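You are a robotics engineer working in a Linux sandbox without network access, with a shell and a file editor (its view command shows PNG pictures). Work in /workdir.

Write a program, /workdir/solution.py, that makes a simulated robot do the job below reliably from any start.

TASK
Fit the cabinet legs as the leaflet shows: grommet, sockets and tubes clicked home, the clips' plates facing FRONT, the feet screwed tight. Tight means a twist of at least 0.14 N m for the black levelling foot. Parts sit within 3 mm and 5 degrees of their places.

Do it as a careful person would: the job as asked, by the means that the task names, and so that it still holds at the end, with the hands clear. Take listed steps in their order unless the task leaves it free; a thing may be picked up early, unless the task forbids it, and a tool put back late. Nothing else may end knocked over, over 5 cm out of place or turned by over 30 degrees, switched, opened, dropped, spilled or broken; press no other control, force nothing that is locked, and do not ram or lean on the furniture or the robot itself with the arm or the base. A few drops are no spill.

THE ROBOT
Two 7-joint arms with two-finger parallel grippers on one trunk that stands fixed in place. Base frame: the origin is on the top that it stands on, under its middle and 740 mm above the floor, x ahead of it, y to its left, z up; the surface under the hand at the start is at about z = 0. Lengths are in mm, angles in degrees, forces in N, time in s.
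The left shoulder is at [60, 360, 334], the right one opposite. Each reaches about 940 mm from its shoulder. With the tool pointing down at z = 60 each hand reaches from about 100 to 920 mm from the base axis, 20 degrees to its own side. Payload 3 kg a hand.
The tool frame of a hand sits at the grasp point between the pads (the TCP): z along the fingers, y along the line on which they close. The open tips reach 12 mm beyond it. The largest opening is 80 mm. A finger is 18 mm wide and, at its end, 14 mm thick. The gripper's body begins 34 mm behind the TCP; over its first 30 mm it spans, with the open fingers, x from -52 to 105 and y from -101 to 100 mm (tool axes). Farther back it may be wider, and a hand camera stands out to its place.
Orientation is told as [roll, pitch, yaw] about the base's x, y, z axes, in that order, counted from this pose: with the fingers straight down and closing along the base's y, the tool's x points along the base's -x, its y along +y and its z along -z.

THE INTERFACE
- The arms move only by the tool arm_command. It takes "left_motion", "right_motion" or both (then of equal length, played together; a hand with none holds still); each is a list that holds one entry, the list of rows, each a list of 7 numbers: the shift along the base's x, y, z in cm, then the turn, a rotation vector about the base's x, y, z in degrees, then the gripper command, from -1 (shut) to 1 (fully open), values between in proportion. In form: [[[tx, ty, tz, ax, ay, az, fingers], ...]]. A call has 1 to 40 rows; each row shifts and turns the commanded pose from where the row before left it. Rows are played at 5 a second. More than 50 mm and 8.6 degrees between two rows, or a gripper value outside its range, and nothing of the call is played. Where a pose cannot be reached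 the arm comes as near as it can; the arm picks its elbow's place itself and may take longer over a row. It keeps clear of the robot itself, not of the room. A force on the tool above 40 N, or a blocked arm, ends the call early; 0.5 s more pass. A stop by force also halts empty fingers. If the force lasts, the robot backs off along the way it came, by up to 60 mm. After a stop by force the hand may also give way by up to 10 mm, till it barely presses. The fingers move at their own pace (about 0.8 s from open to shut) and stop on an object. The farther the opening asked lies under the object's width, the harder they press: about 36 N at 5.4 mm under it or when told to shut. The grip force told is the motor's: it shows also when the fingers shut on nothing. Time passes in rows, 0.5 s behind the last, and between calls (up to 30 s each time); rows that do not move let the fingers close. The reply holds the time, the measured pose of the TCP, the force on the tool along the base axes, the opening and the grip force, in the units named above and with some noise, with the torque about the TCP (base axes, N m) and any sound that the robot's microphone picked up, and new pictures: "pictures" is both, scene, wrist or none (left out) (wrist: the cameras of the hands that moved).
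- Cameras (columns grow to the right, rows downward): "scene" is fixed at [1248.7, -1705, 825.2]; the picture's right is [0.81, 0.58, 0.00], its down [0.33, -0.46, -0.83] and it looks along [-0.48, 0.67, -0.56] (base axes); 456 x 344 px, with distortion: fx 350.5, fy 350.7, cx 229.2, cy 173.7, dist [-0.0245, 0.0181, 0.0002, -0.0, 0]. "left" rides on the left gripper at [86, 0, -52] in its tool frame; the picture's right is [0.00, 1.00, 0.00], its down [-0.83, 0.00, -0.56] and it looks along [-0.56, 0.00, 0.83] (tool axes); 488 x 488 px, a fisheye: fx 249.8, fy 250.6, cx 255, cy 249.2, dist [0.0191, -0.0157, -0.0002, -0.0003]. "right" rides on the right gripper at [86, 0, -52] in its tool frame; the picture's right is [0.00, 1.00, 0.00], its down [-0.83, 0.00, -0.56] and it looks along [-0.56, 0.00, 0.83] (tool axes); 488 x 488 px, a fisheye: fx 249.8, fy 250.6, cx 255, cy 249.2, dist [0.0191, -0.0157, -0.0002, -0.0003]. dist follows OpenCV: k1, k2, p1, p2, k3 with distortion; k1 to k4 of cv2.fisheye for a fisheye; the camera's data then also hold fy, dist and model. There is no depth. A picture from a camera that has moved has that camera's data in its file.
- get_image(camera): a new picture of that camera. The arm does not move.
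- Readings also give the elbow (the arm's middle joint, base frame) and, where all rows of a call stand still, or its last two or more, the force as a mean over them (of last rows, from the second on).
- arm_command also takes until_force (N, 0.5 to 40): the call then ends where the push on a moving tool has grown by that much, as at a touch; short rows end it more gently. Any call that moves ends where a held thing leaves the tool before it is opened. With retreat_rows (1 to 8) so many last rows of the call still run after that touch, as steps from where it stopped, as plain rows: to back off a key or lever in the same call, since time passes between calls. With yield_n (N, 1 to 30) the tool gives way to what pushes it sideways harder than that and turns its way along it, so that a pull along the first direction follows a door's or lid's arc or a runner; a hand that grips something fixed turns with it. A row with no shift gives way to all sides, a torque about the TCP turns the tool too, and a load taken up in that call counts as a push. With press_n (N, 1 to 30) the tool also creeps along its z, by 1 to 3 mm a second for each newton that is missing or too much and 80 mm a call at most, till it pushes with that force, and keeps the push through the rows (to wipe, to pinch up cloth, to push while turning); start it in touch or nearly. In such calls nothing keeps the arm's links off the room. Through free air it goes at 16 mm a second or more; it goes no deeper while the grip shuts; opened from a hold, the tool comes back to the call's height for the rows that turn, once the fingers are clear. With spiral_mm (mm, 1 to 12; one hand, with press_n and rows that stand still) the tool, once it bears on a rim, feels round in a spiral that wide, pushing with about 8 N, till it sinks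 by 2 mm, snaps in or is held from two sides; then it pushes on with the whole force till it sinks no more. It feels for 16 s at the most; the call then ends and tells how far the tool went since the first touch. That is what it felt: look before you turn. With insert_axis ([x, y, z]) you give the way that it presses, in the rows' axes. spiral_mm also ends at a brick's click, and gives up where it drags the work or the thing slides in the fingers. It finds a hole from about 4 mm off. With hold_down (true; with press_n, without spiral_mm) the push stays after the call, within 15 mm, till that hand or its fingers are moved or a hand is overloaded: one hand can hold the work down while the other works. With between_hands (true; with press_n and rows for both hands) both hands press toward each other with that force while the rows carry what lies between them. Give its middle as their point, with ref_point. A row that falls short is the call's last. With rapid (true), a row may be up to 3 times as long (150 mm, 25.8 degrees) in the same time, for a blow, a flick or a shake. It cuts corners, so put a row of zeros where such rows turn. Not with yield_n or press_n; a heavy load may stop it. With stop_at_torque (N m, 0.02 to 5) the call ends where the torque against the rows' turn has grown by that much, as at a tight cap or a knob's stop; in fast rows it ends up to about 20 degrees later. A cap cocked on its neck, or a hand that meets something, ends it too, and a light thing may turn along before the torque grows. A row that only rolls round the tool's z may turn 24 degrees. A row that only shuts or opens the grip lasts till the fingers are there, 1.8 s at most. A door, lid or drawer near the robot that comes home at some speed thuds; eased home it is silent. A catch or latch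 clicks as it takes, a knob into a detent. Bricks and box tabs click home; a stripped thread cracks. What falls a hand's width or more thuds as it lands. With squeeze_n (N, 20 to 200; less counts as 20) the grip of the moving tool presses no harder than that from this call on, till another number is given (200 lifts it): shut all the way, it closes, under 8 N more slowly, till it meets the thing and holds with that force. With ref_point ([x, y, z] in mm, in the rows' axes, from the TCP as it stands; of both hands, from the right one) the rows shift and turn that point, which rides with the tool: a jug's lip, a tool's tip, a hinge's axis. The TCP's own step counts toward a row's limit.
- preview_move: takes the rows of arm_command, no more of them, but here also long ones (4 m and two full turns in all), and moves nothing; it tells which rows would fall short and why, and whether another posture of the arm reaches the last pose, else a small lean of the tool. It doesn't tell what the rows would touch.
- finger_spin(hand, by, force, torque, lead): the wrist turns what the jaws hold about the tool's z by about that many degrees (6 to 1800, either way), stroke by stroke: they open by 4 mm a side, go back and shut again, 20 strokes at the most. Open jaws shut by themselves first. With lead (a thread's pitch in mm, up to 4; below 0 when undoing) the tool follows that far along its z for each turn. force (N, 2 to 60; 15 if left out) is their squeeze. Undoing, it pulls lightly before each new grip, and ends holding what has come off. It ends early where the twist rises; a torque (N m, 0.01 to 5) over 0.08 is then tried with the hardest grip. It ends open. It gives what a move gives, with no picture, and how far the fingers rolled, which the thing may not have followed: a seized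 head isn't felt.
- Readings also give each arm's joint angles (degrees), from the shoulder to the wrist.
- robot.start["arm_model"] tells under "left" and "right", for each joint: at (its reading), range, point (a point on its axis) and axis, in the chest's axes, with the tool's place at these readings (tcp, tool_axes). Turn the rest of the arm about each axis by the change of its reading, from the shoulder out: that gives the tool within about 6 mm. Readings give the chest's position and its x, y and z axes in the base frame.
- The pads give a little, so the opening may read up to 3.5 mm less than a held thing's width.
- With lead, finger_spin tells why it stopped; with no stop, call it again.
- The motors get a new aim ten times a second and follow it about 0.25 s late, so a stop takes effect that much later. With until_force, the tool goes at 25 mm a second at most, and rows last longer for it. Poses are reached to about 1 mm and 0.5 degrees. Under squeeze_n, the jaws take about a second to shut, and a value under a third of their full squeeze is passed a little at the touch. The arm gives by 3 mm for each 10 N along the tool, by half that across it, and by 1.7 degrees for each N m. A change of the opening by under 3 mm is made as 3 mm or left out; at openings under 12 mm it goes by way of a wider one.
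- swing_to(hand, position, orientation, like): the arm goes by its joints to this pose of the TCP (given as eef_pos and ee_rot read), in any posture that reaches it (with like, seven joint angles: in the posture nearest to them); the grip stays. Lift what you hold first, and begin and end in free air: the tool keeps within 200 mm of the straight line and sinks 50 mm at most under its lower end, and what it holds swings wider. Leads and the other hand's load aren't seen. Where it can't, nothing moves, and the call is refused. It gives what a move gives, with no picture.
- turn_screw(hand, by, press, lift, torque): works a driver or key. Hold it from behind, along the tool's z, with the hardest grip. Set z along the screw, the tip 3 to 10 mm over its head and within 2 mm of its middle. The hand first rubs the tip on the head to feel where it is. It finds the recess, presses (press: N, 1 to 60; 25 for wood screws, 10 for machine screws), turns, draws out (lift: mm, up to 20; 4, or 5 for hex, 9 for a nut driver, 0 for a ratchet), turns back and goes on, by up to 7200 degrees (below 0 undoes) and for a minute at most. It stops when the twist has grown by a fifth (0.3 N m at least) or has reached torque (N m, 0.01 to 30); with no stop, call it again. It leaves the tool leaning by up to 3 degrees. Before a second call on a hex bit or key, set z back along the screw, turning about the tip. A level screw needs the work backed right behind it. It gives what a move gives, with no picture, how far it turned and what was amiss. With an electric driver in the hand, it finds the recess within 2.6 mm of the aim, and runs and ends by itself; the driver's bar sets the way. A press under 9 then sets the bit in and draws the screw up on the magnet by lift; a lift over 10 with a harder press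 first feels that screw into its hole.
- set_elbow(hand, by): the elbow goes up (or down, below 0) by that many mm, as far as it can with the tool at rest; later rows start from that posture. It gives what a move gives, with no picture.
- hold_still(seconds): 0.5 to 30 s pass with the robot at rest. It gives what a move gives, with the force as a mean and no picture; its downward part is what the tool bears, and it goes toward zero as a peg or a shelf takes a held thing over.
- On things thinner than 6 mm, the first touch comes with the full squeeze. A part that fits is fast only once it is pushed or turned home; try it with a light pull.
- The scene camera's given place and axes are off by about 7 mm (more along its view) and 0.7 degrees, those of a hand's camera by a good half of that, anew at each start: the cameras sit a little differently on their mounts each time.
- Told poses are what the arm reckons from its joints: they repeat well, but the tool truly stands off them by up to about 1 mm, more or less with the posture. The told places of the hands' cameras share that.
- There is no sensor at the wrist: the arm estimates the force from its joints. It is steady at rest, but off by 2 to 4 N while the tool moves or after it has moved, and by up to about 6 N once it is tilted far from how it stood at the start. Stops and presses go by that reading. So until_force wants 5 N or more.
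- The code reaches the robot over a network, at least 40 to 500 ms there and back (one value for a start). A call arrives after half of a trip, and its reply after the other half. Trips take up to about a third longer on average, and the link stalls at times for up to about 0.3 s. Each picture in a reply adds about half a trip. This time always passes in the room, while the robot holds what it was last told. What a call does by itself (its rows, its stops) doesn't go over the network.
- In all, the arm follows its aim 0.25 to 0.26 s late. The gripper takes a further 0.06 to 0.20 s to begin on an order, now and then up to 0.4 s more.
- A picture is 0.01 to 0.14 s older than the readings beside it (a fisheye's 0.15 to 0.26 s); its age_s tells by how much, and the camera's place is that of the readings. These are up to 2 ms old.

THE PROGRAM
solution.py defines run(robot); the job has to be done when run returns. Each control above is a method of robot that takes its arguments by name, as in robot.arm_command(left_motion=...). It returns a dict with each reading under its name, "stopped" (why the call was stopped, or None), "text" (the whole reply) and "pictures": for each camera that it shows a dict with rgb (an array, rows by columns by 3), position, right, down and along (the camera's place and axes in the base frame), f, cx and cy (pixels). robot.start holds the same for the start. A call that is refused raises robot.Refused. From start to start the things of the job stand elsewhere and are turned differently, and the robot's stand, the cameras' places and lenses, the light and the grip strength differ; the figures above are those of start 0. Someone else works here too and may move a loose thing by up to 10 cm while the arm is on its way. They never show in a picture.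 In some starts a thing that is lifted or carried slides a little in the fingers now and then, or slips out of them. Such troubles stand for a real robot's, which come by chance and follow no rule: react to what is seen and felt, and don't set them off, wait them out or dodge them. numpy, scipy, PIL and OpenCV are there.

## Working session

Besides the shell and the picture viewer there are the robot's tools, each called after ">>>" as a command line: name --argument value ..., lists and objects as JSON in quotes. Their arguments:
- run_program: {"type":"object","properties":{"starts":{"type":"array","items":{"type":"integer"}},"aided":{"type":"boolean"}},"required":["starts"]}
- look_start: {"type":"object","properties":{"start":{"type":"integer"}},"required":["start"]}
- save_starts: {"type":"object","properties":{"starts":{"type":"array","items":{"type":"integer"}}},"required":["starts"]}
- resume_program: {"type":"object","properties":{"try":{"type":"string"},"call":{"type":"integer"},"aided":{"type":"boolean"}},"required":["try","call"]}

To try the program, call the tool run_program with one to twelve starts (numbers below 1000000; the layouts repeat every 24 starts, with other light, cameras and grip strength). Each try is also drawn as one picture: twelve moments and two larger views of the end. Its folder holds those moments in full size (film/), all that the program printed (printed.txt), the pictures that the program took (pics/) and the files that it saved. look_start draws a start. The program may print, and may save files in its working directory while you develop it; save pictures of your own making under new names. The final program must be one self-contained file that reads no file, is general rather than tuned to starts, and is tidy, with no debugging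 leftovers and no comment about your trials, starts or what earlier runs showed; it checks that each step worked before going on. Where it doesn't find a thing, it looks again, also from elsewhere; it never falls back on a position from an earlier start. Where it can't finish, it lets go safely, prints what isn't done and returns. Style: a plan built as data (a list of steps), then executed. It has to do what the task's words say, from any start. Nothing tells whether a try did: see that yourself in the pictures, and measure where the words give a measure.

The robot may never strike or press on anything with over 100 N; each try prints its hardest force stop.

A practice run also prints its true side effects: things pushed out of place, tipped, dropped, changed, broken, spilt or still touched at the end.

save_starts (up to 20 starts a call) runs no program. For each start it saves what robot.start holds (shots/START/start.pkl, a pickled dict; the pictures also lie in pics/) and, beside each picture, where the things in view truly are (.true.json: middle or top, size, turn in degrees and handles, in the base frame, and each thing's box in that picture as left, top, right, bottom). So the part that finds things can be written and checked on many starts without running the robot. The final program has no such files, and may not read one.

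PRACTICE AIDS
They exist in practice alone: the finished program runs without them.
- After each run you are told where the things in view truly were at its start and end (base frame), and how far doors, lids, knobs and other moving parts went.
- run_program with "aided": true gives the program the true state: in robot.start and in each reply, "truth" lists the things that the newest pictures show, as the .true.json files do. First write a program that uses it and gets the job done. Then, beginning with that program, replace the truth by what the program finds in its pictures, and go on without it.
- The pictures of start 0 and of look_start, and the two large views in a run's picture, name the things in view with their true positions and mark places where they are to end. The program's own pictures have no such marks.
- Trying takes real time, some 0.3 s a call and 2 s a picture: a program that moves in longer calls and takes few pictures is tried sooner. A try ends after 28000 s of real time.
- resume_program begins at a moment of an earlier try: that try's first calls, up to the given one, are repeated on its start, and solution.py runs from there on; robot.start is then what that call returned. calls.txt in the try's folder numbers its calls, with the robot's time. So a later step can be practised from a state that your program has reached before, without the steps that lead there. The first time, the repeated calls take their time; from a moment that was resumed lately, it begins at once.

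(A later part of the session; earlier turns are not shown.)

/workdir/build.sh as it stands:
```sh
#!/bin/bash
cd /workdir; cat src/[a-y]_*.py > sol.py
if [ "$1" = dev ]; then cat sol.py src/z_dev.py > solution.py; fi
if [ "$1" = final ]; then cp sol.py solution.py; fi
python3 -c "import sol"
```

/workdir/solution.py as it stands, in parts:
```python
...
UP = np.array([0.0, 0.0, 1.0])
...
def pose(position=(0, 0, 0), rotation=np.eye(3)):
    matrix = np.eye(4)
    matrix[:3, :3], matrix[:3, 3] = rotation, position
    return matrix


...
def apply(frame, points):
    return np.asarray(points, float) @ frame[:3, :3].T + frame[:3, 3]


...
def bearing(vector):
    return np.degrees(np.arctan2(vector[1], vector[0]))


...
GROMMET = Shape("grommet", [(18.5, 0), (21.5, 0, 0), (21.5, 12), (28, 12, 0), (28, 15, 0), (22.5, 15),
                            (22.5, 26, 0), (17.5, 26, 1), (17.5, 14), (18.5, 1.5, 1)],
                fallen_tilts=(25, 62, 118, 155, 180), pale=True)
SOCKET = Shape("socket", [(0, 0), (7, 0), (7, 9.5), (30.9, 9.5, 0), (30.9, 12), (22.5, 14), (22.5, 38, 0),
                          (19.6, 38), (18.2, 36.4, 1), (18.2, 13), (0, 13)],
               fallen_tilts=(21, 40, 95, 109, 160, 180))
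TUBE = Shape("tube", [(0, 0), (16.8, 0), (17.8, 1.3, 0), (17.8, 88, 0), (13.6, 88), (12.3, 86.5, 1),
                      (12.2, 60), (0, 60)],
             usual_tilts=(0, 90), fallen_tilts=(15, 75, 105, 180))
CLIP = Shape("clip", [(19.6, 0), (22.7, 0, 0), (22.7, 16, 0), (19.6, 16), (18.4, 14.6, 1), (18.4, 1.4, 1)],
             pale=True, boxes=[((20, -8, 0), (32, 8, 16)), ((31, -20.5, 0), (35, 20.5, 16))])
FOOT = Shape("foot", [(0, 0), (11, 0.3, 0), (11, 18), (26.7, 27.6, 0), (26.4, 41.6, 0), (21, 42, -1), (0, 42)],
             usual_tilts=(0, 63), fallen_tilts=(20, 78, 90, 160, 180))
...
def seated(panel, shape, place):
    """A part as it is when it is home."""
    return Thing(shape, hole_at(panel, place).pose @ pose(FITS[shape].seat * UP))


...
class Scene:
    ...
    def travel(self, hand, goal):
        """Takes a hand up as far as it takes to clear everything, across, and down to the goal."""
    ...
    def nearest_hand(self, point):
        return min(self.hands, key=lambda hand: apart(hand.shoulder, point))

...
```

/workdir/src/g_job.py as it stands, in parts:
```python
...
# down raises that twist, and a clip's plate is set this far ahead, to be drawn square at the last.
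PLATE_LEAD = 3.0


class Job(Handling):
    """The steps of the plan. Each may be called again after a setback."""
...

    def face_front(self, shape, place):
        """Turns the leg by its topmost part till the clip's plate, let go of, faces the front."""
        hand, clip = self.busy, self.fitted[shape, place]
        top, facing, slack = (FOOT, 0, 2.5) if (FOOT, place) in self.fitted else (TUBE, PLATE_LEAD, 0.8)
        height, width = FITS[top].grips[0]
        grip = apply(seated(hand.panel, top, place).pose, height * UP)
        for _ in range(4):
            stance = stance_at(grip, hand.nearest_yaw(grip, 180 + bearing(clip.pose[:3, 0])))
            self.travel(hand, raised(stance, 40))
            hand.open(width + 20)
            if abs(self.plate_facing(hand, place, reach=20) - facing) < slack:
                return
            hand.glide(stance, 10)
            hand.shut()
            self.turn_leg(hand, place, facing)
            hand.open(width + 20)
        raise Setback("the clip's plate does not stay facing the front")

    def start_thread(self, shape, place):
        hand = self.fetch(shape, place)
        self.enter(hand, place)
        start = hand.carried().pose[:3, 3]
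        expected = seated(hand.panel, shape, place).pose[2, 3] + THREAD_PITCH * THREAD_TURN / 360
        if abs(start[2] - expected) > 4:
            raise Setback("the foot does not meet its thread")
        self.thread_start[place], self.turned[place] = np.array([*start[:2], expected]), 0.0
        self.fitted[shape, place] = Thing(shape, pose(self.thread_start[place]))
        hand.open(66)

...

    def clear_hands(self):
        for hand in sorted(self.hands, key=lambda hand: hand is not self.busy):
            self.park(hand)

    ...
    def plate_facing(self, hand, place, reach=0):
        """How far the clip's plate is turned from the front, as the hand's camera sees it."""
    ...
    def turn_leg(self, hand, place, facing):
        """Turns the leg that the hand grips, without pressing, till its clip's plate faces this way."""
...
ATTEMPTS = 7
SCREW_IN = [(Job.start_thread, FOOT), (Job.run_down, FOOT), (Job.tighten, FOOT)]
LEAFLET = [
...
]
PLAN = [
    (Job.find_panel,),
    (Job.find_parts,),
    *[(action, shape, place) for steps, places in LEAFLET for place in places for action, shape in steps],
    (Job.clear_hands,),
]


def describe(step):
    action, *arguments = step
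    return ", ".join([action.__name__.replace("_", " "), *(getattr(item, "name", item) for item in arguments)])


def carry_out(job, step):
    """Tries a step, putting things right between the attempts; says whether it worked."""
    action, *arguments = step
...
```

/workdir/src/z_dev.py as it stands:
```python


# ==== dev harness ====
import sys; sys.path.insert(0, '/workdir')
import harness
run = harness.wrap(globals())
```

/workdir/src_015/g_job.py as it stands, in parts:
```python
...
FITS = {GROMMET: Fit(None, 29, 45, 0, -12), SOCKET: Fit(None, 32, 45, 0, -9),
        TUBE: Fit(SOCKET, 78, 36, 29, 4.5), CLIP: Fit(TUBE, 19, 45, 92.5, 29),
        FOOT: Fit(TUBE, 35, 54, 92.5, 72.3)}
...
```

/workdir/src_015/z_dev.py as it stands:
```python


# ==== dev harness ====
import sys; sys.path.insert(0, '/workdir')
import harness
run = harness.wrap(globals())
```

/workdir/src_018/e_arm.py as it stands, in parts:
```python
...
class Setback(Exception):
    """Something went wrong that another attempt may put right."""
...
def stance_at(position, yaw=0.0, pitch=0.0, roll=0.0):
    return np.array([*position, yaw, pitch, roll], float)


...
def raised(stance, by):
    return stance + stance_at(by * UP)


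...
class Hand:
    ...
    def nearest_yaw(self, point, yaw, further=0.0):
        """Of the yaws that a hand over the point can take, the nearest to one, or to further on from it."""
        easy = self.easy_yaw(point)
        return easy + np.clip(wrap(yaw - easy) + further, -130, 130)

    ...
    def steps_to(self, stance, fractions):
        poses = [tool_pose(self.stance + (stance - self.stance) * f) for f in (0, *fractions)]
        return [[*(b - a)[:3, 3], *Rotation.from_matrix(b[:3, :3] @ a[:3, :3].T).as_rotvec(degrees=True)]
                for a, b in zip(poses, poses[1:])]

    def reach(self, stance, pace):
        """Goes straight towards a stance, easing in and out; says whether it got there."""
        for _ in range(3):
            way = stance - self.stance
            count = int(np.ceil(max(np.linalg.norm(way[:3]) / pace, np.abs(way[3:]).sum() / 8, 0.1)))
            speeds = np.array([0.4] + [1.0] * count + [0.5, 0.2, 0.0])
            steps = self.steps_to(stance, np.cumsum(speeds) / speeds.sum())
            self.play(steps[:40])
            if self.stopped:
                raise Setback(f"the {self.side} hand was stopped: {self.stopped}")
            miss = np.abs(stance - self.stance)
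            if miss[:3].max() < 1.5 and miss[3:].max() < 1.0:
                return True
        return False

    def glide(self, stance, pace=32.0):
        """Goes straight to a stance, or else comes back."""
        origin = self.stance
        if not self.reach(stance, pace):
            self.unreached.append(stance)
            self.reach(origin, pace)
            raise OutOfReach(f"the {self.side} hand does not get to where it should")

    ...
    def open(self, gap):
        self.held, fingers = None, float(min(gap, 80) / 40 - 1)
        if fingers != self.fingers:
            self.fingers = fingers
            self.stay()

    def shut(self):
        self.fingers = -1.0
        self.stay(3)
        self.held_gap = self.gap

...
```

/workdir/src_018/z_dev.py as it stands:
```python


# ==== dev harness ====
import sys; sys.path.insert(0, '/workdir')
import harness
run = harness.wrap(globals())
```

```bash
cd /workdir; python3 - <<'E'
p='src/g_job.py'; s=open(p).read()
old=s[s.index('    def face_front(self, shape, place):'):s.index('    def start_thread(self')]
new='''    def face_front(self, shape, place):
        """Turns the leg by its topmost part till the clip's plate faces the front; says whether it had to."""
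        clip = self.fitted[shape, place]
        hand = self.nearest_hand(clip.middle)
        top, facing, slack = (FOOT, 0, 2.5) if (FOOT, place) in self.fitted else (TUBE, PLATE_LEAD, 0.8)
        height, width = FITS[top].grips[0]
        grip = apply(seated(hand.panel, top, place).pose, height * UP)
        for turns in range(4):
            stance = stance_at(grip, hand.nearest_yaw(grip, 180 + bearing(clip.pose[:3, 0])))
            self.travel(hand, raised(stance, 40))
            hand.open(width + 20)
            if abs(self.plate_facing(hand, place, reach=30) - facing) < slack:
                return turns > 0
            hand.glide(stance, 10)
            hand.shut()
            self.turn_leg(hand, place, facing)
            hand.open(width + 20)
        raise Setback("the clip's plate does not stay facing the front")

'''
s=s.replace(old,new)
s=s.replace('''    def clear_hands(self):
''','''    def check_plates(self):
        """The clips sit loosely: looks at them in turn, till both face the front with no touch between."""
        for count, place in enumerate(FRONT * 4):
            if not self.face_front(CLIP, place) and count:
                return
        raise Setback("the clips' plates do not stay facing the front")

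    def clear_hands(self):
''')
s=s.replace('''PLATE_LEAD = 3.0
''','''PLATE_LEAD = 3.0
FRONT = ("left front", "right front")
''')
old=s[s.index('SCREW_IN = '):s.index('def describe(step)')]
new='''PLAN = [
    (Job.find_panel,),
    (Job.find_parts,),
    (Job.click_in, GROMMET, "middle"),
    *[(Job.click_in, SOCKET, place) for place in ("left front", "left rear", "right front", "right rear")],
    *[(Job.click_in, TUBE, place) for place in ("right rear", "right front", "left front", "left rear")],
    *[(action, CLIP, place) for place in FRONT for action in (Job.slip_on, Job.face_front)],
    *[(action, FOOT, place) for place in ("right rear", "left rear", "right front", "left front")
      for action in (Job.start_thread, Job.run_down, Job.tighten)],
    (Job.check_plates,),
    (Job.clear_hands,),
]


'''
s=s.replace(old,new)
open(p,'w').write(s)
p='src/e_arm.py'; s=open(p).read()
s=s.replace('''            miss = np.abs(stance - self.stance)
            if miss[:3].max() < 1.5 and miss[3:].max() < 1.0:
''','''            miss = np.abs(self.steps_to(stance, [1.0])[0])
            if miss[:3].max() < 1.5 and miss[3:].max() < 1.0:
''')
open(p,'w').write(s)
E
./build.sh final; grep -n "import\|open(" solution.py | grep -v "hand.open\|def open"
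```

```text
6:import contextlib
7:import itertools
8:from dataclasses import dataclass
10:import cv2
11:import numpy as np
12:from scipy.optimize import least_squares
13:from scipy.spatial.transform import Rotation
```

```bash
cd /workdir; ./build.sh final; cmp sol.py solution.py && echo same; grep -n "check_plates\|FRONT\b" solution.py; grep -n "miss = " solution.py; grep -c harness solution.py; ls runs | tail -3; wc -l solution.py
```

```text
same
395:BENCH_FRONT = 234.0
532:    near &= apply(inverse(panel), voxels[:, :, 0])[..., 0] < BENCH_FRONT
1262:FRONT = ("left front", "right front")
1352:    def check_plates(self):
1354:        for count, place in enumerate(FRONT * 4):
1558:    *[(action, CLIP, place) for place in FRONT for action in (Job.slip_on, Job.face_front)],
1561:    (Job.check_plates,),
785:            miss = np.abs(self.steps_to(stance, [1.0])[0])
0
019_start19
019_start21
019_start8
1594 solution.py
```

>>> run_program --starts '[1018,1022,1031,1044,1057,1063,1079,1085,1098,1106]' --aided false

```text
start 1018: the program ran to its end; ended at 1601 s after 696 calls; force stops 0; side effects: none; picture: runs/020_start1018/film.png
truly, at the start (base frame, mm): white plinth clip middle [566.0, -345.0, 17.0], turned 90.0 degrees; white plinth clip middle [563.0, -447.0, 17.0], turned 160.0 degrees; grey leg socket middle [380.0, -345.0, 29.0], turned 90.0 degrees; black leg tube middle [375.0, 265.0, 53.0], turned 90.0 degrees; black levelling foot middle [524.0, 271.0, 30.0], turned 172.0 degrees; grey leg socket middle [380.0, -440.0, 29.0], turned 90.0 degrees; black leg tube middle [370.0, 358.0, 27.0], turned 134.0 degrees; black levelling foot middle [572.0, 380.0, 30.0], turned 74.0 degrees; grey leg socket middle [475.0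, -345.0, 29.0], turned 90.0 degrees; black leg tube middle [450.0, 265.0, 53.0], turned 90.0 degrees; black levelling foot middle [702.0, 235.0, 30.0], turned -178.0 degrees; grey leg socket middle [475.0, -440.0, 29.0], turned 90.0 degrees; black leg tube middle [450.0, 350.0, 53.0], turned 90.0 degrees; black levelling foot middle [689.0, 428.0, 22.0], turned -27.0 degrees; white waste grommet middle [665.0, -374.0, 22.0], turned 111.0 degrees; cabinet bottom panel middle [480.0, -40.0, 18.0], turned 90.0 degrees
truly, at the end (base frame, mm): white plinth clip middle [567.0, 140.0, 63.0], turned 90.0 degrees; white plinth clip middle [568.0, -220.0, 63.0], turned 88.0 degrees; grey leg socket middle [563.0, -220.0, 36.0], turned 84.0 degrees; black leg tube middle [563.0, -220.0, 75.0], turned 84.0 degrees; black levelling foot middle [398.0, 140.0, 120.0], turned 110.0 degrees; grey leg socket middle [399.0, -220.0, 36.0], turned 43.0 degrees; black leg tube middle [398.0, 140.0, 75.0], turned -16.0 degrees; black levelling foot middle [561.0, 141.0, 120.0], turned 14.0 degrees; grey leg socket middle [562.0, 140.0, 36.0], turned 83.0 degrees; black leg tube middle [399.0, -220.0, 75.0], turned 27.0 degrees; black levelling foot middle [399.0, -220.0, 120.0], turned 124.0 degrees; grey leg socket middle [398.0, 140.0, 36.0], turned 76.0 degrees; black leg tube middle [562.0, 141.0, 75.0], turned 78.0 degrees; black levelling foot middle [563.0, -220.0, 120.0], turned 175.0 degrees; white waste grommet middle [420.0, -40.0, 28.0], turned 155.0 degrees; green work shorts middle [540.0, -794.0, 33.0], its own corners (two of the hem, then the upper outer ends) [[592.0, -803.0, 1.0], [587.0, -685.0, 1.0], [478.0, -671.0, 3.0], [452.0, -821.0, 3.0]], the middle of its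 top edge [523.0, -716.0, 1.0], 18% lying open
click in, tube, left rear: a tube is not where it was
start thread, foot, right front: a foot slipped out of the fingers
All four legs are fitted.

start 1022: the program ran to its end; ended at 1736 s after 605 calls; force stops 0; side effects: lg tube3 on the floor; picture: runs/020_start1022/film.png
truly, at the start (base frame, mm): white plinth clip middle [554.0, -273.0, 17.0], turned 10.0 degrees; white plinth clip middle [566.0, -390.0, 17.0], turned 90.0 degrees; grey leg socket middle [380.0, -295.0, 29.0], turned 90.0 degrees; black leg tube middle [370.0, 296.0, 27.0], turned 148.0 degrees; black levelling foot middle [579.0, 297.0, 30.0], turned -59.0 degrees; grey leg socket middle [380.0, -390.0, 29.0], turned 90.0 degrees; black leg tube middle [392.0, 411.0, 27.0], turned -52.0 degrees; black levelling foot middle [541.0, 449.0, 30.0], turned -58.0 degrees; grey leg socket middle [475.0, -295.0, 29.0], turned 90.0 degrees; black leg tube middle [450.0, 315.0, 53.0], turned 90.0 degrees; black levelling foot middle [667.0, 322.0, 30.0], turned -94.0 degrees; grey leg socket middle [475.0, -390.0, 29.0], turned 90.0 degrees; black leg tube middle [450.0, 400.0, 53.0], turned 90.0 degrees; black levelling foot middle [700.0, 446.0, 30.0], turned 27.0 degrees; white waste grommet middle [648.0, -330.0, 22.0], turned -151.0 degrees; cabinet bottom panel middle [480.0, 10.0, 18.0], turned 90.0 degrees
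truly, at the end (base frame, mm): white plinth clip middle [554.0, -273.0, 17.0], turned 10.0 degrees; white plinth clip middle [566.0, -390.0, 17.0], turned 90.0 degrees; grey leg socket middle [397.0, 189.0, 37.0], turned 98.0 degrees; black leg tube middle [368.0, 293.0, 27.0], turned -122.0 degrees; black levelling foot middle [579.0, 297.0, 30.0], turned -59.0 degrees; grey leg socket middle [398.0, -171.0, 36.0], turned 112.0 degrees; black leg tube middle [500.0, -30.0, 71.0], turned -61.0 degrees; black levelling foot middle [541.0, 449.0, 30.0], turned -58.0 degrees; grey leg socket middle [561.0, 190.0, 36.0], turned 88.0 degrees; black leg tube middle [398.0, -171.0, 75.0], turned 84.0 degrees; black levelling foot middle [667.0, 322.0, 30.0], turned -93.0 degrees; grey leg socket middle [562.0, -170.0, 36.0], turned 111.0 degrees; black levelling foot middle [700.0, 446.0, 30.0], turned 27.0 degrees; white waste grommet middle [420.0, 10.0, 28.0], turned -147.0 degrees; green work shorts middle [539.0, -745.0, 33.0], its own corners (two of the hem, then the upper outer ends) [[591.0, -753.0, 1.0], [586.0, -636.0, 1.0], [478.0, -622.0, 3.0], [451.0, -771.0, 3.0]], the middle of its top edge [523.0, -666.0, 1.0], 18% lying open
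click in, grommet, middle: a grommet is not where it was
click in, socket, left front: a socket slipped out of the fingers
click in, tube, right front: a tube slipped out of the fingers
click in, tube, right front: a tube is not where it was
click in, tube, right front: a tube is not where it was
click in, tube, right front: a tube is not where it was
click in, tube, right front: a tube is not where it was
click in, tube, right front: a tube is not where it was
click in, tube, right front: the left hand does not get to where it should
Not done: click in, tube, right front; click in, tube, left front; click in, tube, left rear; slip on, clip, left front; face front, clip, left front; slip on, clip, right front; face front, clip, right front; start thread, foot, right rear; run down, foot, right rear; tighten, foot, right rear; start thread, foot, left rear; run down, foot, left rear; tighten, foot, left rear; start thread, foot, right front; run down, foot, right front; tighten, foot, right front; start thread, foot, left front; run down, foot, left front; tighten, foot, left front; check plates; clear hands

start 1031: the program ran to its end; ended at 1562 s after 758 calls; force stops 0; side effects: none; picture: runs/020_start1031/film.png
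truly, at the start (base frame, mm): white plinth clip middle [566.0, -295.0, 17.0], turned 90.0 degrees; white plinth clip middle [566.0, -390.0, 17.0], turned 90.0 degrees; grey leg socket middle [380.0, -295.0, 29.0], turned 90.0 degrees; black leg tube middle [375.0, 315.0, 53.0], turned 90.0 degrees; black levelling foot middle [525.0, 306.0, 30.0], turned 11.0 degrees; grey leg socket middle [380.0, -390.0, 29.0], turned 90.0 degrees; black leg tube middle [353.0, 416.0, 27.0], turned 130.0 degrees; black levelling foot middle [531.0, 422.0, 30.0], turned -161.0 degrees; grey leg socket middle [475.0, -295.0, 29.0], turned 90.0 degrees; black leg tube middle [436.0, 332.0, 27.0], turned -61.0 degrees; black levelling foot middle [701.0, 308.0, 30.0], turned -150.0 degrees; grey leg socket middle [475.0, -390.0, 29.0], turned 90.0 degrees; black leg tube middle [437.0, 400.0, 27.0], turned 110.0 degrees; black levelling foot middle [701.0, 440.0, 30.0], turned -37.0 degrees; white waste grommet middle [636.0, -346.0, 22.0], turned 2.0 degrees; joinery job board middle [515.0, 10.0, 10.0], turned 90.0 degrees
truly, at the end (base frame, mm): white plinth clip middle [568.0, 189.0, 63.0], turned 88.0 degrees; white plinth clip middle [569.0, -171.0, 63.0], turned 90.0 degrees; grey leg socket middle [562.0, -171.0, 36.0], turned 82.0 degrees; black leg tube middle [398.0, -171.0, 75.0], turned 2.0 degrees; black levelling foot middle [398.0, -171.0, 120.0], turned -50.0 degrees; grey leg socket middle [398.0, -171.0, 36.0], turned 37.0 degrees; black leg tube middle [398.0, 189.0, 75.0], turned 109.0 degrees; black levelling foot middle [563.0, -170.0, 120.0], turned -157.0 degrees; grey leg socket middle [562.0, 189.0, 36.0], turned 77.0 degrees; black leg tube middle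 [563.0, -170.0, 75.0], turned 16.0 degrees; black levelling foot middle [398.0, 189.0, 120.0], turned 146.0 degrees; grey leg socket middle [398.0, 189.0, 36.0], turned 110.0 degrees; black leg tube middle [562.0, 189.0, 75.0], turned 86.0 degrees; black levelling foot middle [562.0, 189.0, 120.0], turned -38.0 degrees; white waste grommet middle [420.0, 9.0, 28.0], turned 47.0 degrees; green work shorts middle [539.0, -745.0, 33.0], its own corners (two of the hem, then the upper outer ends) [[591.0, -753.0, 1.0], [586.0, -636.0, 1.0], [478.0, -622.0, 3.0], [451.0, -771.0, 3.0]], the middle of its top edge [523.0, -666.0, 1.0], 18% lying open
click in, socket, left front: a socket is not where it was
All four legs are fitted.

start 1044: the program ran to its end; ended at 633 s after 310 calls; force stops 2, the hardest at 40 N; side effects: none; picture: runs/020_start1044/film.png
truly, at the start (base frame, mm): white plinth clip middle [566.0, -295.0, 17.0], turned 90.0 degrees; white plinth clip middle [572.0, -376.0, 17.0], turned -9.0 degrees; grey leg socket middle [380.0, -295.0, 29.0], turned 90.0 degrees; black leg tube middle [375.0, 315.0, 53.0], turned 90.0 degrees; black levelling foot middle [462.0, 478.0, 21.0], turned 60.0 degrees; grey leg socket middle [380.0, -390.0, 29.0], turned 90.0 degrees; black leg tube middle [375.0, 400.0, 53.0], turned 90.0 degrees; black levelling foot middle [527.0, 366.0, 30.0], turned 175.0 degrees; grey leg socket middle [475.0, -295.0, 29.0], turned 90.0 degrees; black leg tube middle [450.0, 315.0, 53.0], turned 90.0 degrees; black levelling foot middle [645.0, 313.0, 30.0], turned 90.0 degrees; grey leg socket middle [475.0, -390.0, 29.0], turned 90.0 degrees; black leg tube middle [450.0, 400.0, 53.0],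 turned 90.0 degrees; black levelling foot middle [671.0, 414.0, 30.0], turned -51.0 degrees; white waste grommet middle [655.0, -340.0, 22.0], turned 90.0 degrees; cabinet bottom panel middle [480.0, 10.0, 18.0], turned 90.0 degrees
truly, at the end (base frame, mm): white plinth clip middle [566.0, -295.0, 17.0], turned 90.0 degrees; white plinth clip middle [572.0, -376.0, 17.0], turned -9.0 degrees; grey leg socket middle [380.0, -295.0, 29.0], turned 90.0 degrees; black leg tube middle [375.0, 315.0, 53.0], turned 90.0 degrees; black levelling foot middle [462.0, 478.0, 21.0], turned 60.0 degrees; grey leg socket middle [380.0, -390.0, 29.0], turned 90.0 degrees; black leg tube middle [375.0, 400.0, 53.0], turned 90.0 degrees; black levelling foot middle [527.0, 366.0, 30.0], turned 175.0 degrees; grey leg socket middle [577.0, 190.0, 43.0], turned 78.0 degrees; black leg tube middle [450.0, 315.0, 53.0], turned 90.0 degrees; black levelling foot middle [645.0, 313.0, 30.0], turned 90.0 degrees; grey leg socket middle [541.0, 10.0, 50.0], turned 37.0 degrees; black leg tube middle [450.0, 400.0, 53.0], turned 90.0 degrees; black levelling foot middle [671.0, 414.0, 30.0], turned -51.0 degrees; white waste grommet middle [429.0, 16.0, 32.0], turned 133.0 degrees; green work shorts middle [540.0, -744.0, 33.0], its own corners (two of the hem, then the upper outer ends) [[592.0, -753.0, 1.0], [587.0, -635.0, 1.0], [478.0, -621.0, 3.0], [452.0, -771.0, 3.0]], the middle of its top edge [523.0, -666.0, 1.0], 18% lying open
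click in, socket, left rear: the socket does not click
click in, socket, left rear: the right hand does not get to where it should
click in, socket, left rear: the right hand does not get to where it should
click in, socket, left rear: the right hand does not get to where it should
click in, socket, left rear: a socket slipped out of the fingers
click in, socket, left rear: the socket does not go in
click in, socket, left rear: the right hand does not get to where it should
Not done: click in, socket, left rear; click in, socket, right front; click in, socket, right rear; click in, tube, right rear; click in, tube, right front; click in, tube, left front; click in, tube, left rear; slip on, clip, left front; face front, clip, left front; slip on, clip, right front; face front, clip, right front; start thread, foot, right rear; run down, foot, right rear; tighten, foot, right rear; start thread, foot, left rear; run down, foot, left rear; tighten, foot, left rear; start thread, foot, right front; run down, foot, right front; tighten, foot, right front; start thread, foot, left front; run down, foot, left front; tighten, foot, left front; check plates; clear hands

start 1057: the program ran to its end; ended at 1369 s after 678 calls; force stops 0; side effects: none; picture: runs/020_start1057/film.png
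truly, at the start (base frame, mm): white plinth clip middle [566.0, -345.0, 17.0], turned 90.0 degrees; white plinth clip middle [566.0, -440.0, 17.0], turned 90.0 degrees; grey leg socket middle [380.0, -345.0, 29.0], turned 90.0 degrees; black leg tube middle [392.0, 260.0, 27.0], turned -67.0 degrees; black levelling foot middle [547.0, 279.0, 30.0], turned 89.0 degrees; grey leg socket middle [380.0, -440.0, 29.0], turned 90.0 degrees; black leg tube middle [392.0, 364.0, 27.0], turned -178.0 degrees; black levelling foot middle [556.0, 430.0, 20.0], turned -44.0 degrees; grey leg socket middle [475.0, -345.0, 29.0], turned 90.0 degrees; black leg tube middle [450.0, 265.0, 53.0], turned 90.0 degrees; black levelling foot middle [687.0, 258.0, 30.0], turned 17.0 degrees; grey leg socket middle [475.0, -440.0, 29.0], turned 90.0 degrees; black leg tube middle [450.0, 350.0, 53.0], turned 90.0 degrees; black levelling foot middle [641.0, 428.0, 20.0], turned -173.0 degrees; white waste grommet middle [655.0, -390.0, 22.0], turned 90.0 degrees; cabinet bottom panel middle [480.0, -40.0, 18.0], turned 90.0 degrees
truly, at the end (base frame, mm): white plinth clip middle [569.0, 137.0, 63.0], turned 88.0 degrees; white plinth clip middle [567.0, -222.0, 63.0], turned 87.0 degrees; grey leg socket middle [562.0, -221.0, 36.0], turned 83.0 degrees; black leg tube middle [398.0, 139.0, 75.0], turned -41.0 degrees; black levelling foot middle [397.0, -221.0, 120.0], turned 27.0 degrees; grey leg socket middle [397.0, -221.0, 36.0], turned 71.0 degrees; black leg tube middle [563.0, 138.0, 76.0], turned 94.0 degrees; black levelling foot middle [564.0, 138.0, 121.0], turned -122.0 degrees; grey leg socket middle [563.0, 139.0, 37.0], turned 83.0 degrees; black leg tube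 middle [397.0, -221.0, 75.0], turned 27.0 degrees; black levelling foot middle [398.0, 139.0, 120.0], turned -30.0 degrees; grey leg socket middle [398.0, 139.0, 36.0], turned 98.0 degrees; black leg tube middle [562.0, -222.0, 76.0], turned 81.0 degrees; black levelling foot middle [563.0, -222.0, 121.0], turned 62.0 degrees; white waste grommet middle [420.0, -41.0, 28.0], turned 134.0 degrees; green work shorts middle [539.0, -795.0, 33.0], its own corners (two of the hem, then the upper outer ends) [[591.0, -803.0, 1.0], [586.0, -686.0, 1.0], [478.0, -672.0, 3.0], [451.0, -821.0, 3.0]], the middle of its top edge [523.0, -716.0, 1.0], 18% lying open
start thread, foot, right rear: a foot is not where it was
All four legs are fitted.

start 1063: the program ran to its end; ended at 1345 s after 692 calls; force stops 0; side effects: none; picture: runs/020_start1063/film.png
truly, at the start (base frame, mm): white plinth clip middle [566.0, -295.0, 17.0], turned 90.0 degrees; white plinth clip middle [566.0, -390.0, 17.0], turned 90.0 degrees; grey leg socket middle [380.0, -295.0, 29.0], turned 90.0 degrees; black leg tube middle [383.0, 301.0, 27.0], turned 142.0 degrees; black levelling foot middle [550.0, 313.0, 30.0], turned 90.0 degrees; grey leg socket middle [380.0, -390.0, 29.0], turned 90.0 degrees; black leg tube middle [387.0, 382.0, 27.0], turned -87.0 degrees; black levelling foot middle [554.0, 420.0, 30.0], turned 171.0 degrees; grey leg socket middle [475.0, -295.0, 29.0], turned 90.0 degrees; black leg tube middle [450.0, 315.0, 53.0], turned 90.0 degrees; black levelling foot middle [698.0, 316.0, 30.0], turned -68.0 degrees; grey leg socket middle [475.0, -390.0, 29.0], turned 90.0 degrees; black leg tube middle [450.0, 400.0, 53.0], turned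 90.0 degrees; black levelling foot middle [643.0, 427.0, 30.0], turned 174.0 degrees; white waste grommet middle [643.0, -337.0, 22.0], turned 111.0 degrees; cabinet bottom panel middle [480.0, 10.0, 18.0], turned 90.0 degrees
truly, at the end (base frame, mm): white plinth clip middle [568.0, 189.0, 63.0], turned 88.0 degrees; white plinth clip middle [568.0, -171.0, 63.0], turned 88.0 degrees; grey leg socket middle [562.0, -170.0, 36.0], turned 61.0 degrees; black leg tube middle [398.0, 190.0, 75.0], turned -153.0 degrees; black levelling foot middle [397.0, -170.0, 120.0], turned 21.0 degrees; grey leg socket middle [398.0, -170.0, 36.0], turned 59.0 degrees; black leg tube middle [562.0, 190.0, 75.0], turned 128.0 degrees; black levelling foot middle [562.0, -171.0, 120.0], turned 173.0 degrees; grey leg socket middle [562.0, 190.0, 36.0], turned 77.0 degrees; black leg tube middle [397.0, -170.0, 75.0], turned 20.0 degrees; black levelling foot middle [398.0, 189.0, 120.0], turned 153.0 degrees; grey leg socket middle [398.0, 190.0, 36.0], turned 3.0 degrees; black leg tube middle [562.0, -170.0, 75.0], turned 79.0 degrees; black levelling foot middle [562.0, 190.0, 120.0], turned 174.0 degrees; white waste grommet middle [420.0, 10.0, 28.0], turned 155.0 degrees; green work shorts middle [539.0, -745.0, 33.0], its own corners (two of the hem, then the upper outer ends) [[591.0, -753.0, 1.0], [586.0, -636.0, 1.0], [478.0, -622.0, 3.0], [451.0, -771.0, 3.0]], the middle of its top edge [523.0, -666.0, 1.0], 18% lying open
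click in, socket, right front: the socket does not click
All four legs are fitted.

start 1079: the program ran to its end; ended at 1704 s after 763 calls; force stops 0; side effects: none; picture: runs/020_start1079/film.png
truly, at the start (base frame, mm): white plinth clip middle [566.0, -295.0, 17.0], turned 90.0 degrees; white plinth clip middle [566.0, -390.0, 17.0], turned 90.0 degrees; grey leg socket middle [380.0, -295.0, 29.0], turned 90.0 degrees; black leg tube middle [375.0, 315.0, 53.0], turned 90.0 degrees; black levelling foot middle [525.0, 306.0, 30.0], turned 11.0 degrees; grey leg socket middle [380.0, -390.0, 29.0], turned 90.0 degrees; black leg tube middle [353.0, 416.0, 27.0], turned 130.0 degrees; black levelling foot middle [531.0, 422.0, 30.0], turned -161.0 degrees; grey leg socket middle [475.0, -295.0, 29.0], turned 90.0 degrees; black leg tube middle [436.0, 332.0, 27.0], turned -61.0 degrees; black levelling foot middle [701.0, 308.0, 30.0], turned -150.0 degrees; grey leg socket middle [475.0, -390.0, 29.0], turned 90.0 degrees; black leg tube middle [437.0, 400.0, 27.0], turned 110.0 degrees; black levelling foot middle [701.0, 440.0, 30.0], turned -37.0 degrees; white waste grommet middle [636.0, -346.0, 22.0], turned 2.0 degrees; cabinet bottom panel middle [480.0, 10.0, 18.0], turned 90.0 degrees
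truly, at the end (base frame, mm): white plinth clip middle [568.0, 189.0, 63.0], turned 87.0 degrees; white plinth clip middle [568.0, -171.0, 63.0], turned 89.0 degrees; grey leg socket middle [562.0, -170.0, 36.0], turned 79.0 degrees; black leg tube middle [398.0, -171.0, 75.0], turned 31.0 degrees; black levelling foot middle [398.0, -171.0, 120.0], turned -50.0 degrees; grey leg socket middle [398.0, -171.0, 36.0], turned 38.0 degrees; black leg tube middle [398.0, 189.0, 75.0], turned -71.0 degrees; black levelling foot middle [563.0, -171.0, 120.0], turned -159.0 degrees; grey leg socket middle [562.0, 189.0, 36.0], turned 77.0 degrees; black leg tube middle [562.0, -171.0, 75.0], turned -30.0 degrees; black levelling foot middle [398.0, 189.0, 120.0], turned 146.0 degrees; grey leg socket middle [398.0, 189.0, 36.0], turned 109.0 degrees; black leg tube middle [562.0, 189.0, 75.0], turned -141.0 degrees; black levelling foot middle [563.0, 189.0, 121.0], turned -40.0 degrees; white waste grommet middle [420.0, 9.0, 28.0], turned 46.0 degrees; green work shorts middle [539.0, -745.0, 33.0], its own corners (two of the hem, then the upper outer ends) [[591.0, -753.0, 1.0], [586.0, -636.0, 1.0], [478.0, -622.0, 3.0], [451.0, -771.0, 3.0]], the middle of its top edge [523.0, -666.0, 1.0], 18% lying open
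click in, tube, left rear: a tube slipped out of the fingers
slip on, clip, left front: a clip is not where it was
All four legs are fitted.

start 1085: the program ran to its end; ended at 1284 s after 620 calls; force stops 0; side effects: none; picture: runs/020_start1085/film.png
truly, at the start (base frame, mm): white plinth clip middle [566.0, -345.0, 17.0], turned 90.0 degrees; white plinth clip middle [566.0, -440.0, 17.0], turned 90.0 degrees; grey leg socket middle [380.0, -345.0, 29.0], turned 90.0 degrees; black leg tube middle [375.0, 265.0, 53.0], turned 90.0 degrees; black levelling foot middle [550.0, 263.0, 30.0], turned 90.0 degrees; grey leg socket middle [380.0, -440.0, 29.0], turned 90.0 degrees; black leg tube middle [375.0, 350.0, 53.0], turned 90.0 degrees; black levelling foot middle [437.0, 428.0, 21.0], turned 176.0 degrees; grey leg socket middle [475.0, -345.0, 29.0], turned 90.0 degrees; black leg tube middle [461.0, 269.0, 27.0], turned 138.0 degrees; black levelling foot middle [695.0, 225.0, 30.0], turned -138.0 degrees; grey leg socket middle [475.0, -440.0, 29.0], turned 90.0 degrees; black leg tube middle [450.0, 350.0, 53.0], turned 90.0 degrees; black levelling foot middle [700.0, 323.0, 30.0], turned -166.0 degrees; white waste grommet middle [655.0, -390.0, 22.0], turned 90.0 degrees; cabinet bottom panel middle [480.0, -40.0, 18.0], turned 90.0 degrees
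truly, at the end (base frame, mm): white plinth clip middle [567.0, 139.0, 63.0], turned 89.0 degrees; white plinth clip middle [567.0, -221.0, 63.0], turned 88.0 degrees; grey leg socket middle [561.0, -221.0, 36.0], turned 81.0 degrees; black leg tube middle [397.0, -221.0, 75.0], turned 41.0 degrees; black levelling foot middle [398.0, 139.0, 120.0], turned 28.0 degrees; grey leg socket middle [397.0, -221.0, 36.0], turned 57.0 degrees; black leg tube middle [562.0, 139.0, 75.0], turned 79.0 degrees; black levelling foot middle [562.0, 139.0, 120.0], turned 81.0 degrees; grey leg socket middle [562.0, 139.0, 36.0], turned 83.0 degrees; black leg tube middle [398.0, 139.0, 75.0], turned -21.0 degrees; black levelling foot middle [397.0, -221.0, 120.0], turned 163.0 degrees; grey leg socket middle [398.0, 139.0, 36.0], turned 75.0 degrees; black leg tube middle [562.0, -221.0, 75.0], turned 80.0 degrees; black levelling foot middle [562.0, -221.0, 120.0], turned -172.0 degrees; white waste grommet middle [420.0, -41.0, 28.0], turned 134.0 degrees; green work shorts middle [539.0, -795.0, 33.0], its own corners (two of the hem, then the upper outer ends) [[591.0, -803.0, 1.0], [586.0, -686.0, 1.0], [478.0, -672.0, 3.0], [451.0, -821.0, 3.0]], the middle of its top edge [523.0, -716.0, 1.0], 18% lying open
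All four legs are fitted.

start 1098: the program ran to its end; ended at 1144 s after 589 calls; force stops 0; side effects: none; picture: runs/020_start1098/film.png
truly, at the start (base frame, mm): white plinth clip middle [566.0, -395.0, 17.0], turned 90.0 degrees; white plinth clip middle [566.0, -490.0, 17.0], turned 90.0 degrees; grey leg socket middle [380.0, -395.0, 29.0], turned 90.0 degrees; black leg tube middle [375.0, 215.0, 53.0], turned 90.0 degrees; black levelling foot middle [582.0, 203.0, 30.0], turned -63.0 degrees; grey leg socket middle [380.0, -490.0, 29.0], turned 90.0 degrees; black leg tube middle [375.0, 300.0, 53.0], turned 90.0 degrees; black levelling foot middle [407.0, 380.0, 20.0], turned 146.0 degrees; grey leg socket middle [475.0, -395.0, 29.0], turned 90.0 degrees; black leg tube middle [450.0, 215.0, 53.0], turned 90.0 degrees; black levelling foot middle [700.0, 212.0, 30.0], turned 34.0 degrees; grey leg socket middle [475.0, -490.0, 29.0], turned 90.0 degrees; black leg tube middle [450.0, 300.0, 53.0], turned 90.0 degrees; black levelling foot middle [698.0, 350.0, 30.0], turned -54.0 degrees; white waste grommet middle [655.0, -440.0, 22.0], turned 90.0 degrees; cabinet bottom panel middle [480.0, -90.0, 18.0], turned 90.0 degrees
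truly, at the end (base frame, mm): white plinth clip middle [568.0, 88.0, 63.0], turned 89.0 degrees; white plinth clip middle [568.0, -272.0, 63.0], turned 88.0 degrees; grey leg socket middle [398.0, -271.0, 36.0], turned 39.0 degrees; black leg tube middle [562.0, -271.0, 75.0], turned 81.0 degrees; black levelling foot middle [398.0, -271.0, 120.0], turned -119.0 degrees; grey leg socket middle [562.0, -271.0, 36.0], turned 88.0 degrees; black leg tube middle [398.0, 89.0, 75.0], turned 36.0 degrees; black levelling foot middle [562.0, -271.0, 120.0], turned -8.0 degrees; grey leg socket middle [562.0, 89.0, 36.0], turned 96.0 degrees; black leg tube middle [398.0, -271.0, 75.0], turned 37.0 degrees; black levelling foot middle [398.0, 89.0, 120.0], turned -18.0 degrees; grey leg socket middle [398.0, 89.0, 36.0], turned 119.0 degrees; black leg tube middle [562.0, 89.0, 75.0], turned 89.0 degrees; black levelling foot middle [562.0, 89.0, 120.0], turned -56.0 degrees; white waste grommet middle [420.0, -91.0, 28.0], turned 120.0 degrees; green work shorts middle [539.0, -845.0, 33.0], its own corners (two of the hem, then the upper outer ends) [[591.0, -853.0, 1.0], [586.0, -736.0, 1.0], [478.0, -722.0, 3.0], [451.0, -871.0, 3.0]], the middle of its top edge [523.0, -766.0, 1.0], 18% lying open
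slip on, clip, right front: a clip is not where it was
All four legs are fitted.

start 1106: the program ran to its end; ended at 1166 s after 565 calls; force stops 0; side effects: none; picture: runs/020_start1106/film.png
truly, at the start (base frame, mm): white plinth clip middle [566.0, -295.0, 17.0], turned 90.0 degrees; white plinth clip middle [566.0, -390.0, 17.0], turned 90.0 degrees; grey leg socket middle [380.0, -295.0, 29.0], turned 90.0 degrees; black leg tube middle [375.0, 315.0, 53.0], turned 90.0 degrees; black levelling foot middle [528.0, 322.0, 30.0], turned -124.0 degrees; grey leg socket middle [380.0, -390.0, 29.0], turned 90.0 degrees; black leg tube middle [375.0, 400.0, 53.0], turned 90.0 degrees; black levelling foot middle [434.0, 481.0, 20.0], turned -176.0 degrees; grey leg socket middle [475.0, -295.0, 29.0], turned 90.0 degrees; black leg tube middle [450.0, 315.0, 53.0], turned 90.0 degrees; black levelling foot middle [690.0, 302.0, 30.0], turned 58.0 degrees; grey leg socket middle [475.0, -390.0, 29.0], turned 90.0 degrees; black leg tube middle [450.0, 400.0, 53.0], turned 90.0 degrees; black levelling foot middle [645.0, 403.0, 30.0], turned 90.0 degrees; white waste grommet middle [655.0, -340.0, 22.0], turned 90.0 degrees; joinery job board middle [515.0, 10.0, 10.0], turned 90.0 degrees
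truly, at the end (base frame, mm): white plinth clip middle [569.0, 189.0, 63.0], turned 88.0 degrees; white plinth clip middle [568.0, -171.0, 63.0], turned 89.0 degrees; grey leg socket middle [562.0, -171.0, 36.0], turned 81.0 degrees; black leg tube middle [563.0, 189.0, 75.0], turned 90.0 degrees; black levelling foot middle [398.0, 189.0, 120.0], turned 174.0 degrees; grey leg socket middle [398.0, -171.0, 36.0], turned 69.0 degrees; black leg tube middle [398.0, 189.0, 75.0], turned 31.0 degrees; black levelling foot middle [563.0, 188.0, 120.0], turned 108.0 degrees; grey leg socket middle [562.0, 189.0, 36.0], turned 78.0 degrees; black leg tube middle [398.0, -171.0, 75.0], turned 29.0 degrees; black levelling foot middle [398.0, -171.0, 120.0], turned -4.0 degrees; grey leg socket middle [398.0, 189.0, 36.0], turned 111.0 degrees; black leg tube middle [562.0, -171.0, 75.0], turned 79.0 degrees; black levelling foot middle [562.0, -171.0, 120.0], turned 80.0 degrees; white waste grommet middle [420.0, 9.0, 28.0], turned 134.0 degrees; green work shorts middle [539.0, -745.0, 33.0], its own corners (two of the hem, then the upper outer ends) [[591.0, -753.0, 1.0], [586.0, -636.0, 1.0], [478.0, -622.0, 3.0], [451.0, -771.0, 3.0]], the middle of its top edge [523.0, -666.0, 1.0], 18% lying open
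All four legs are fitted.
```

View /workdir/runs/020_start1044/film.png

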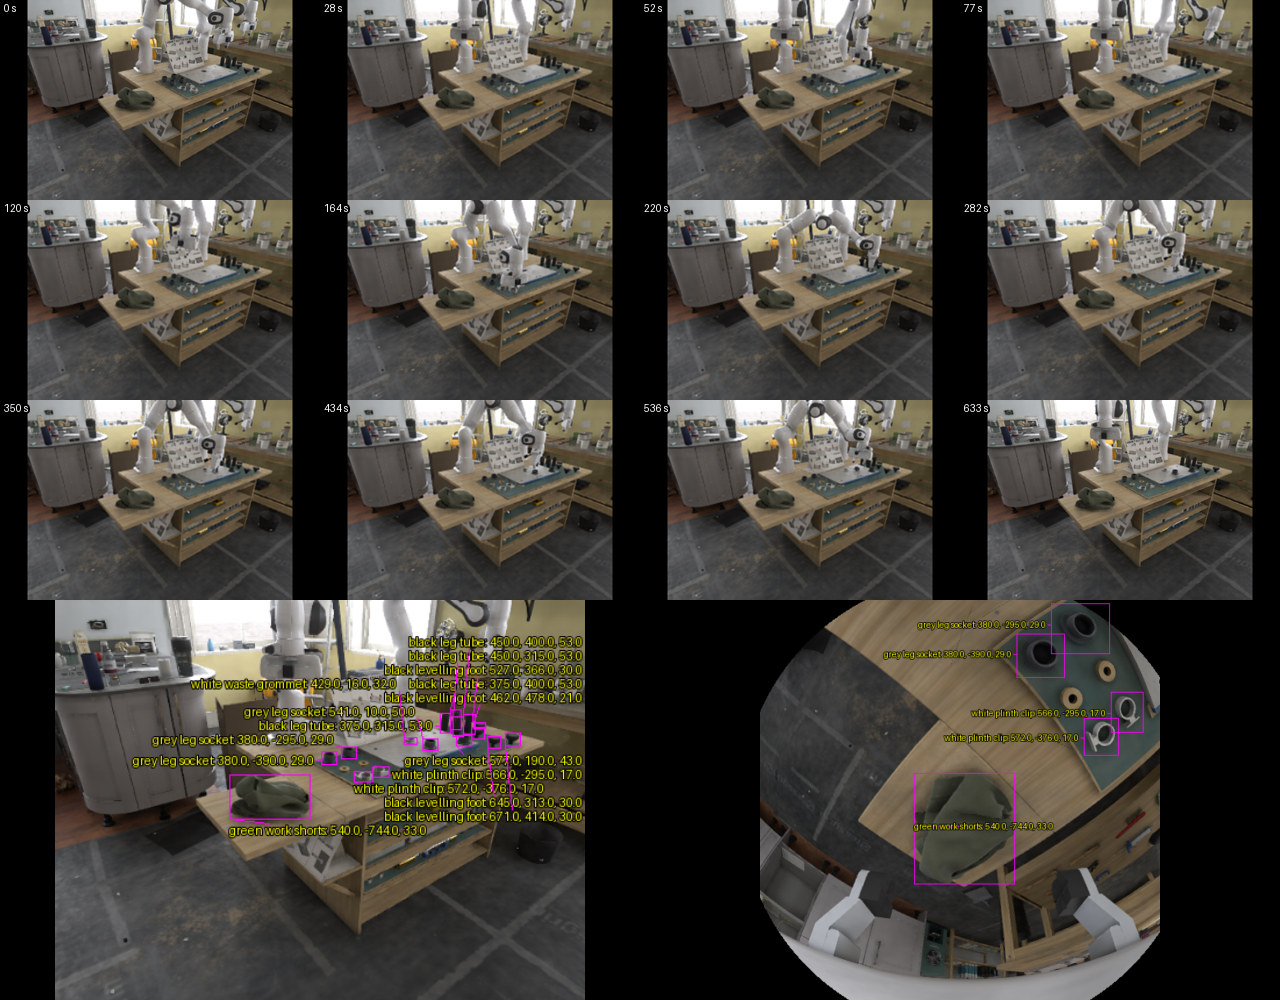

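```bash
cd /workdir; ls runs/020_start1044 runs/020_start1044/pics | head -40; sed -n 75,135p runs/020_start1044/calls.txt | cut -c1-200
```

```text
runs/020_start1044:
calls.txt
film
film.png
pics
printed.txt
solution.py

runs/020_start1044/pics:
000_left.json
000_left.png
000_right.json
000_right.png
000_scene.json
000_scene.png
003_right.json
003_right.png
006_right.json
006_right.png
008_right.json
008_right.png
011_right.json
011_right.png
013_right.json
013_right.png
016_right.json
016_right.png
021_left.json
021_left.png
023_left.json
023_left.png
026_left.json
026_left.png
035_left.json
035_left.png
048_left.json
048_left.png
050_left.json
050_left.png
053_left.json
75 171.6 s arm_command
76 171.7 s get_image
77 173.9 s arm_command
78 175.5 s arm_command
79 177.3 s arm_command
80 180.3 s arm_command
81 181.2 s arm_command
82 182.6 s arm_command
83 184.8 s arm_command
84 184.9 s get_image
85 190.2 s arm_command
86 191.4 s arm_command
87 191.5 s get_image
88 193.2 s arm_command
89 195.8 s arm_command
90 197.3 s arm_command
91 199.3 s arm_command
92 200.9 s arm_command
93 205.5 s arm_command
94 205.6 s get_image
95 207.8 s arm_command
96 209.3 s arm_command
97 210.7 s arm_command
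98 218.7 s arm_command
99 219.9 s arm_command
100 221.0 s arm_command
101 224.0 s arm_command
102 225.0 s arm_command
103 226.2 s arm_command
104 228.4 s arm_command
105 228.5 s get_image
106 234.9 s arm_command
107 236.1 s arm_command
108 236.2 s get_image
109 237.8 s arm_command
110 240.4 s arm_command
111 242.0 s arm_command
112 244.0 s arm_command
113 245.6 s arm_command
114 250.8 s arm_command
115 250.9 s get_image
116 253.1 s arm_command
117 254.6 s arm_command
118 256.0 s arm_command
119 262.6 s arm_command
120 263.9 s arm_command
121 264.9 s arm_command
122 267.9 s arm_command
123 270.9 s arm_command
124 273.9 s arm_command
125 274.8 s arm_command
126 277.3 s arm_command
127 278.9 s arm_command
128 282.5 s arm_command
129 284.1 s arm_command
130 284.1 s get_image
131 286.3 s arm_command
132 287.8 s arm_command
133 289.1 s arm_command
134 291.1 s arm_command
135 293.9 s arm_command
```

```bash
cd /workdir; cp solution.py sol_020.py; cp -r src src_020; rm -f exp.py; cat > exp.py <<'E'
_todo=_todo[:11]
E
./build.sh dev
```

```text
(no output)
```

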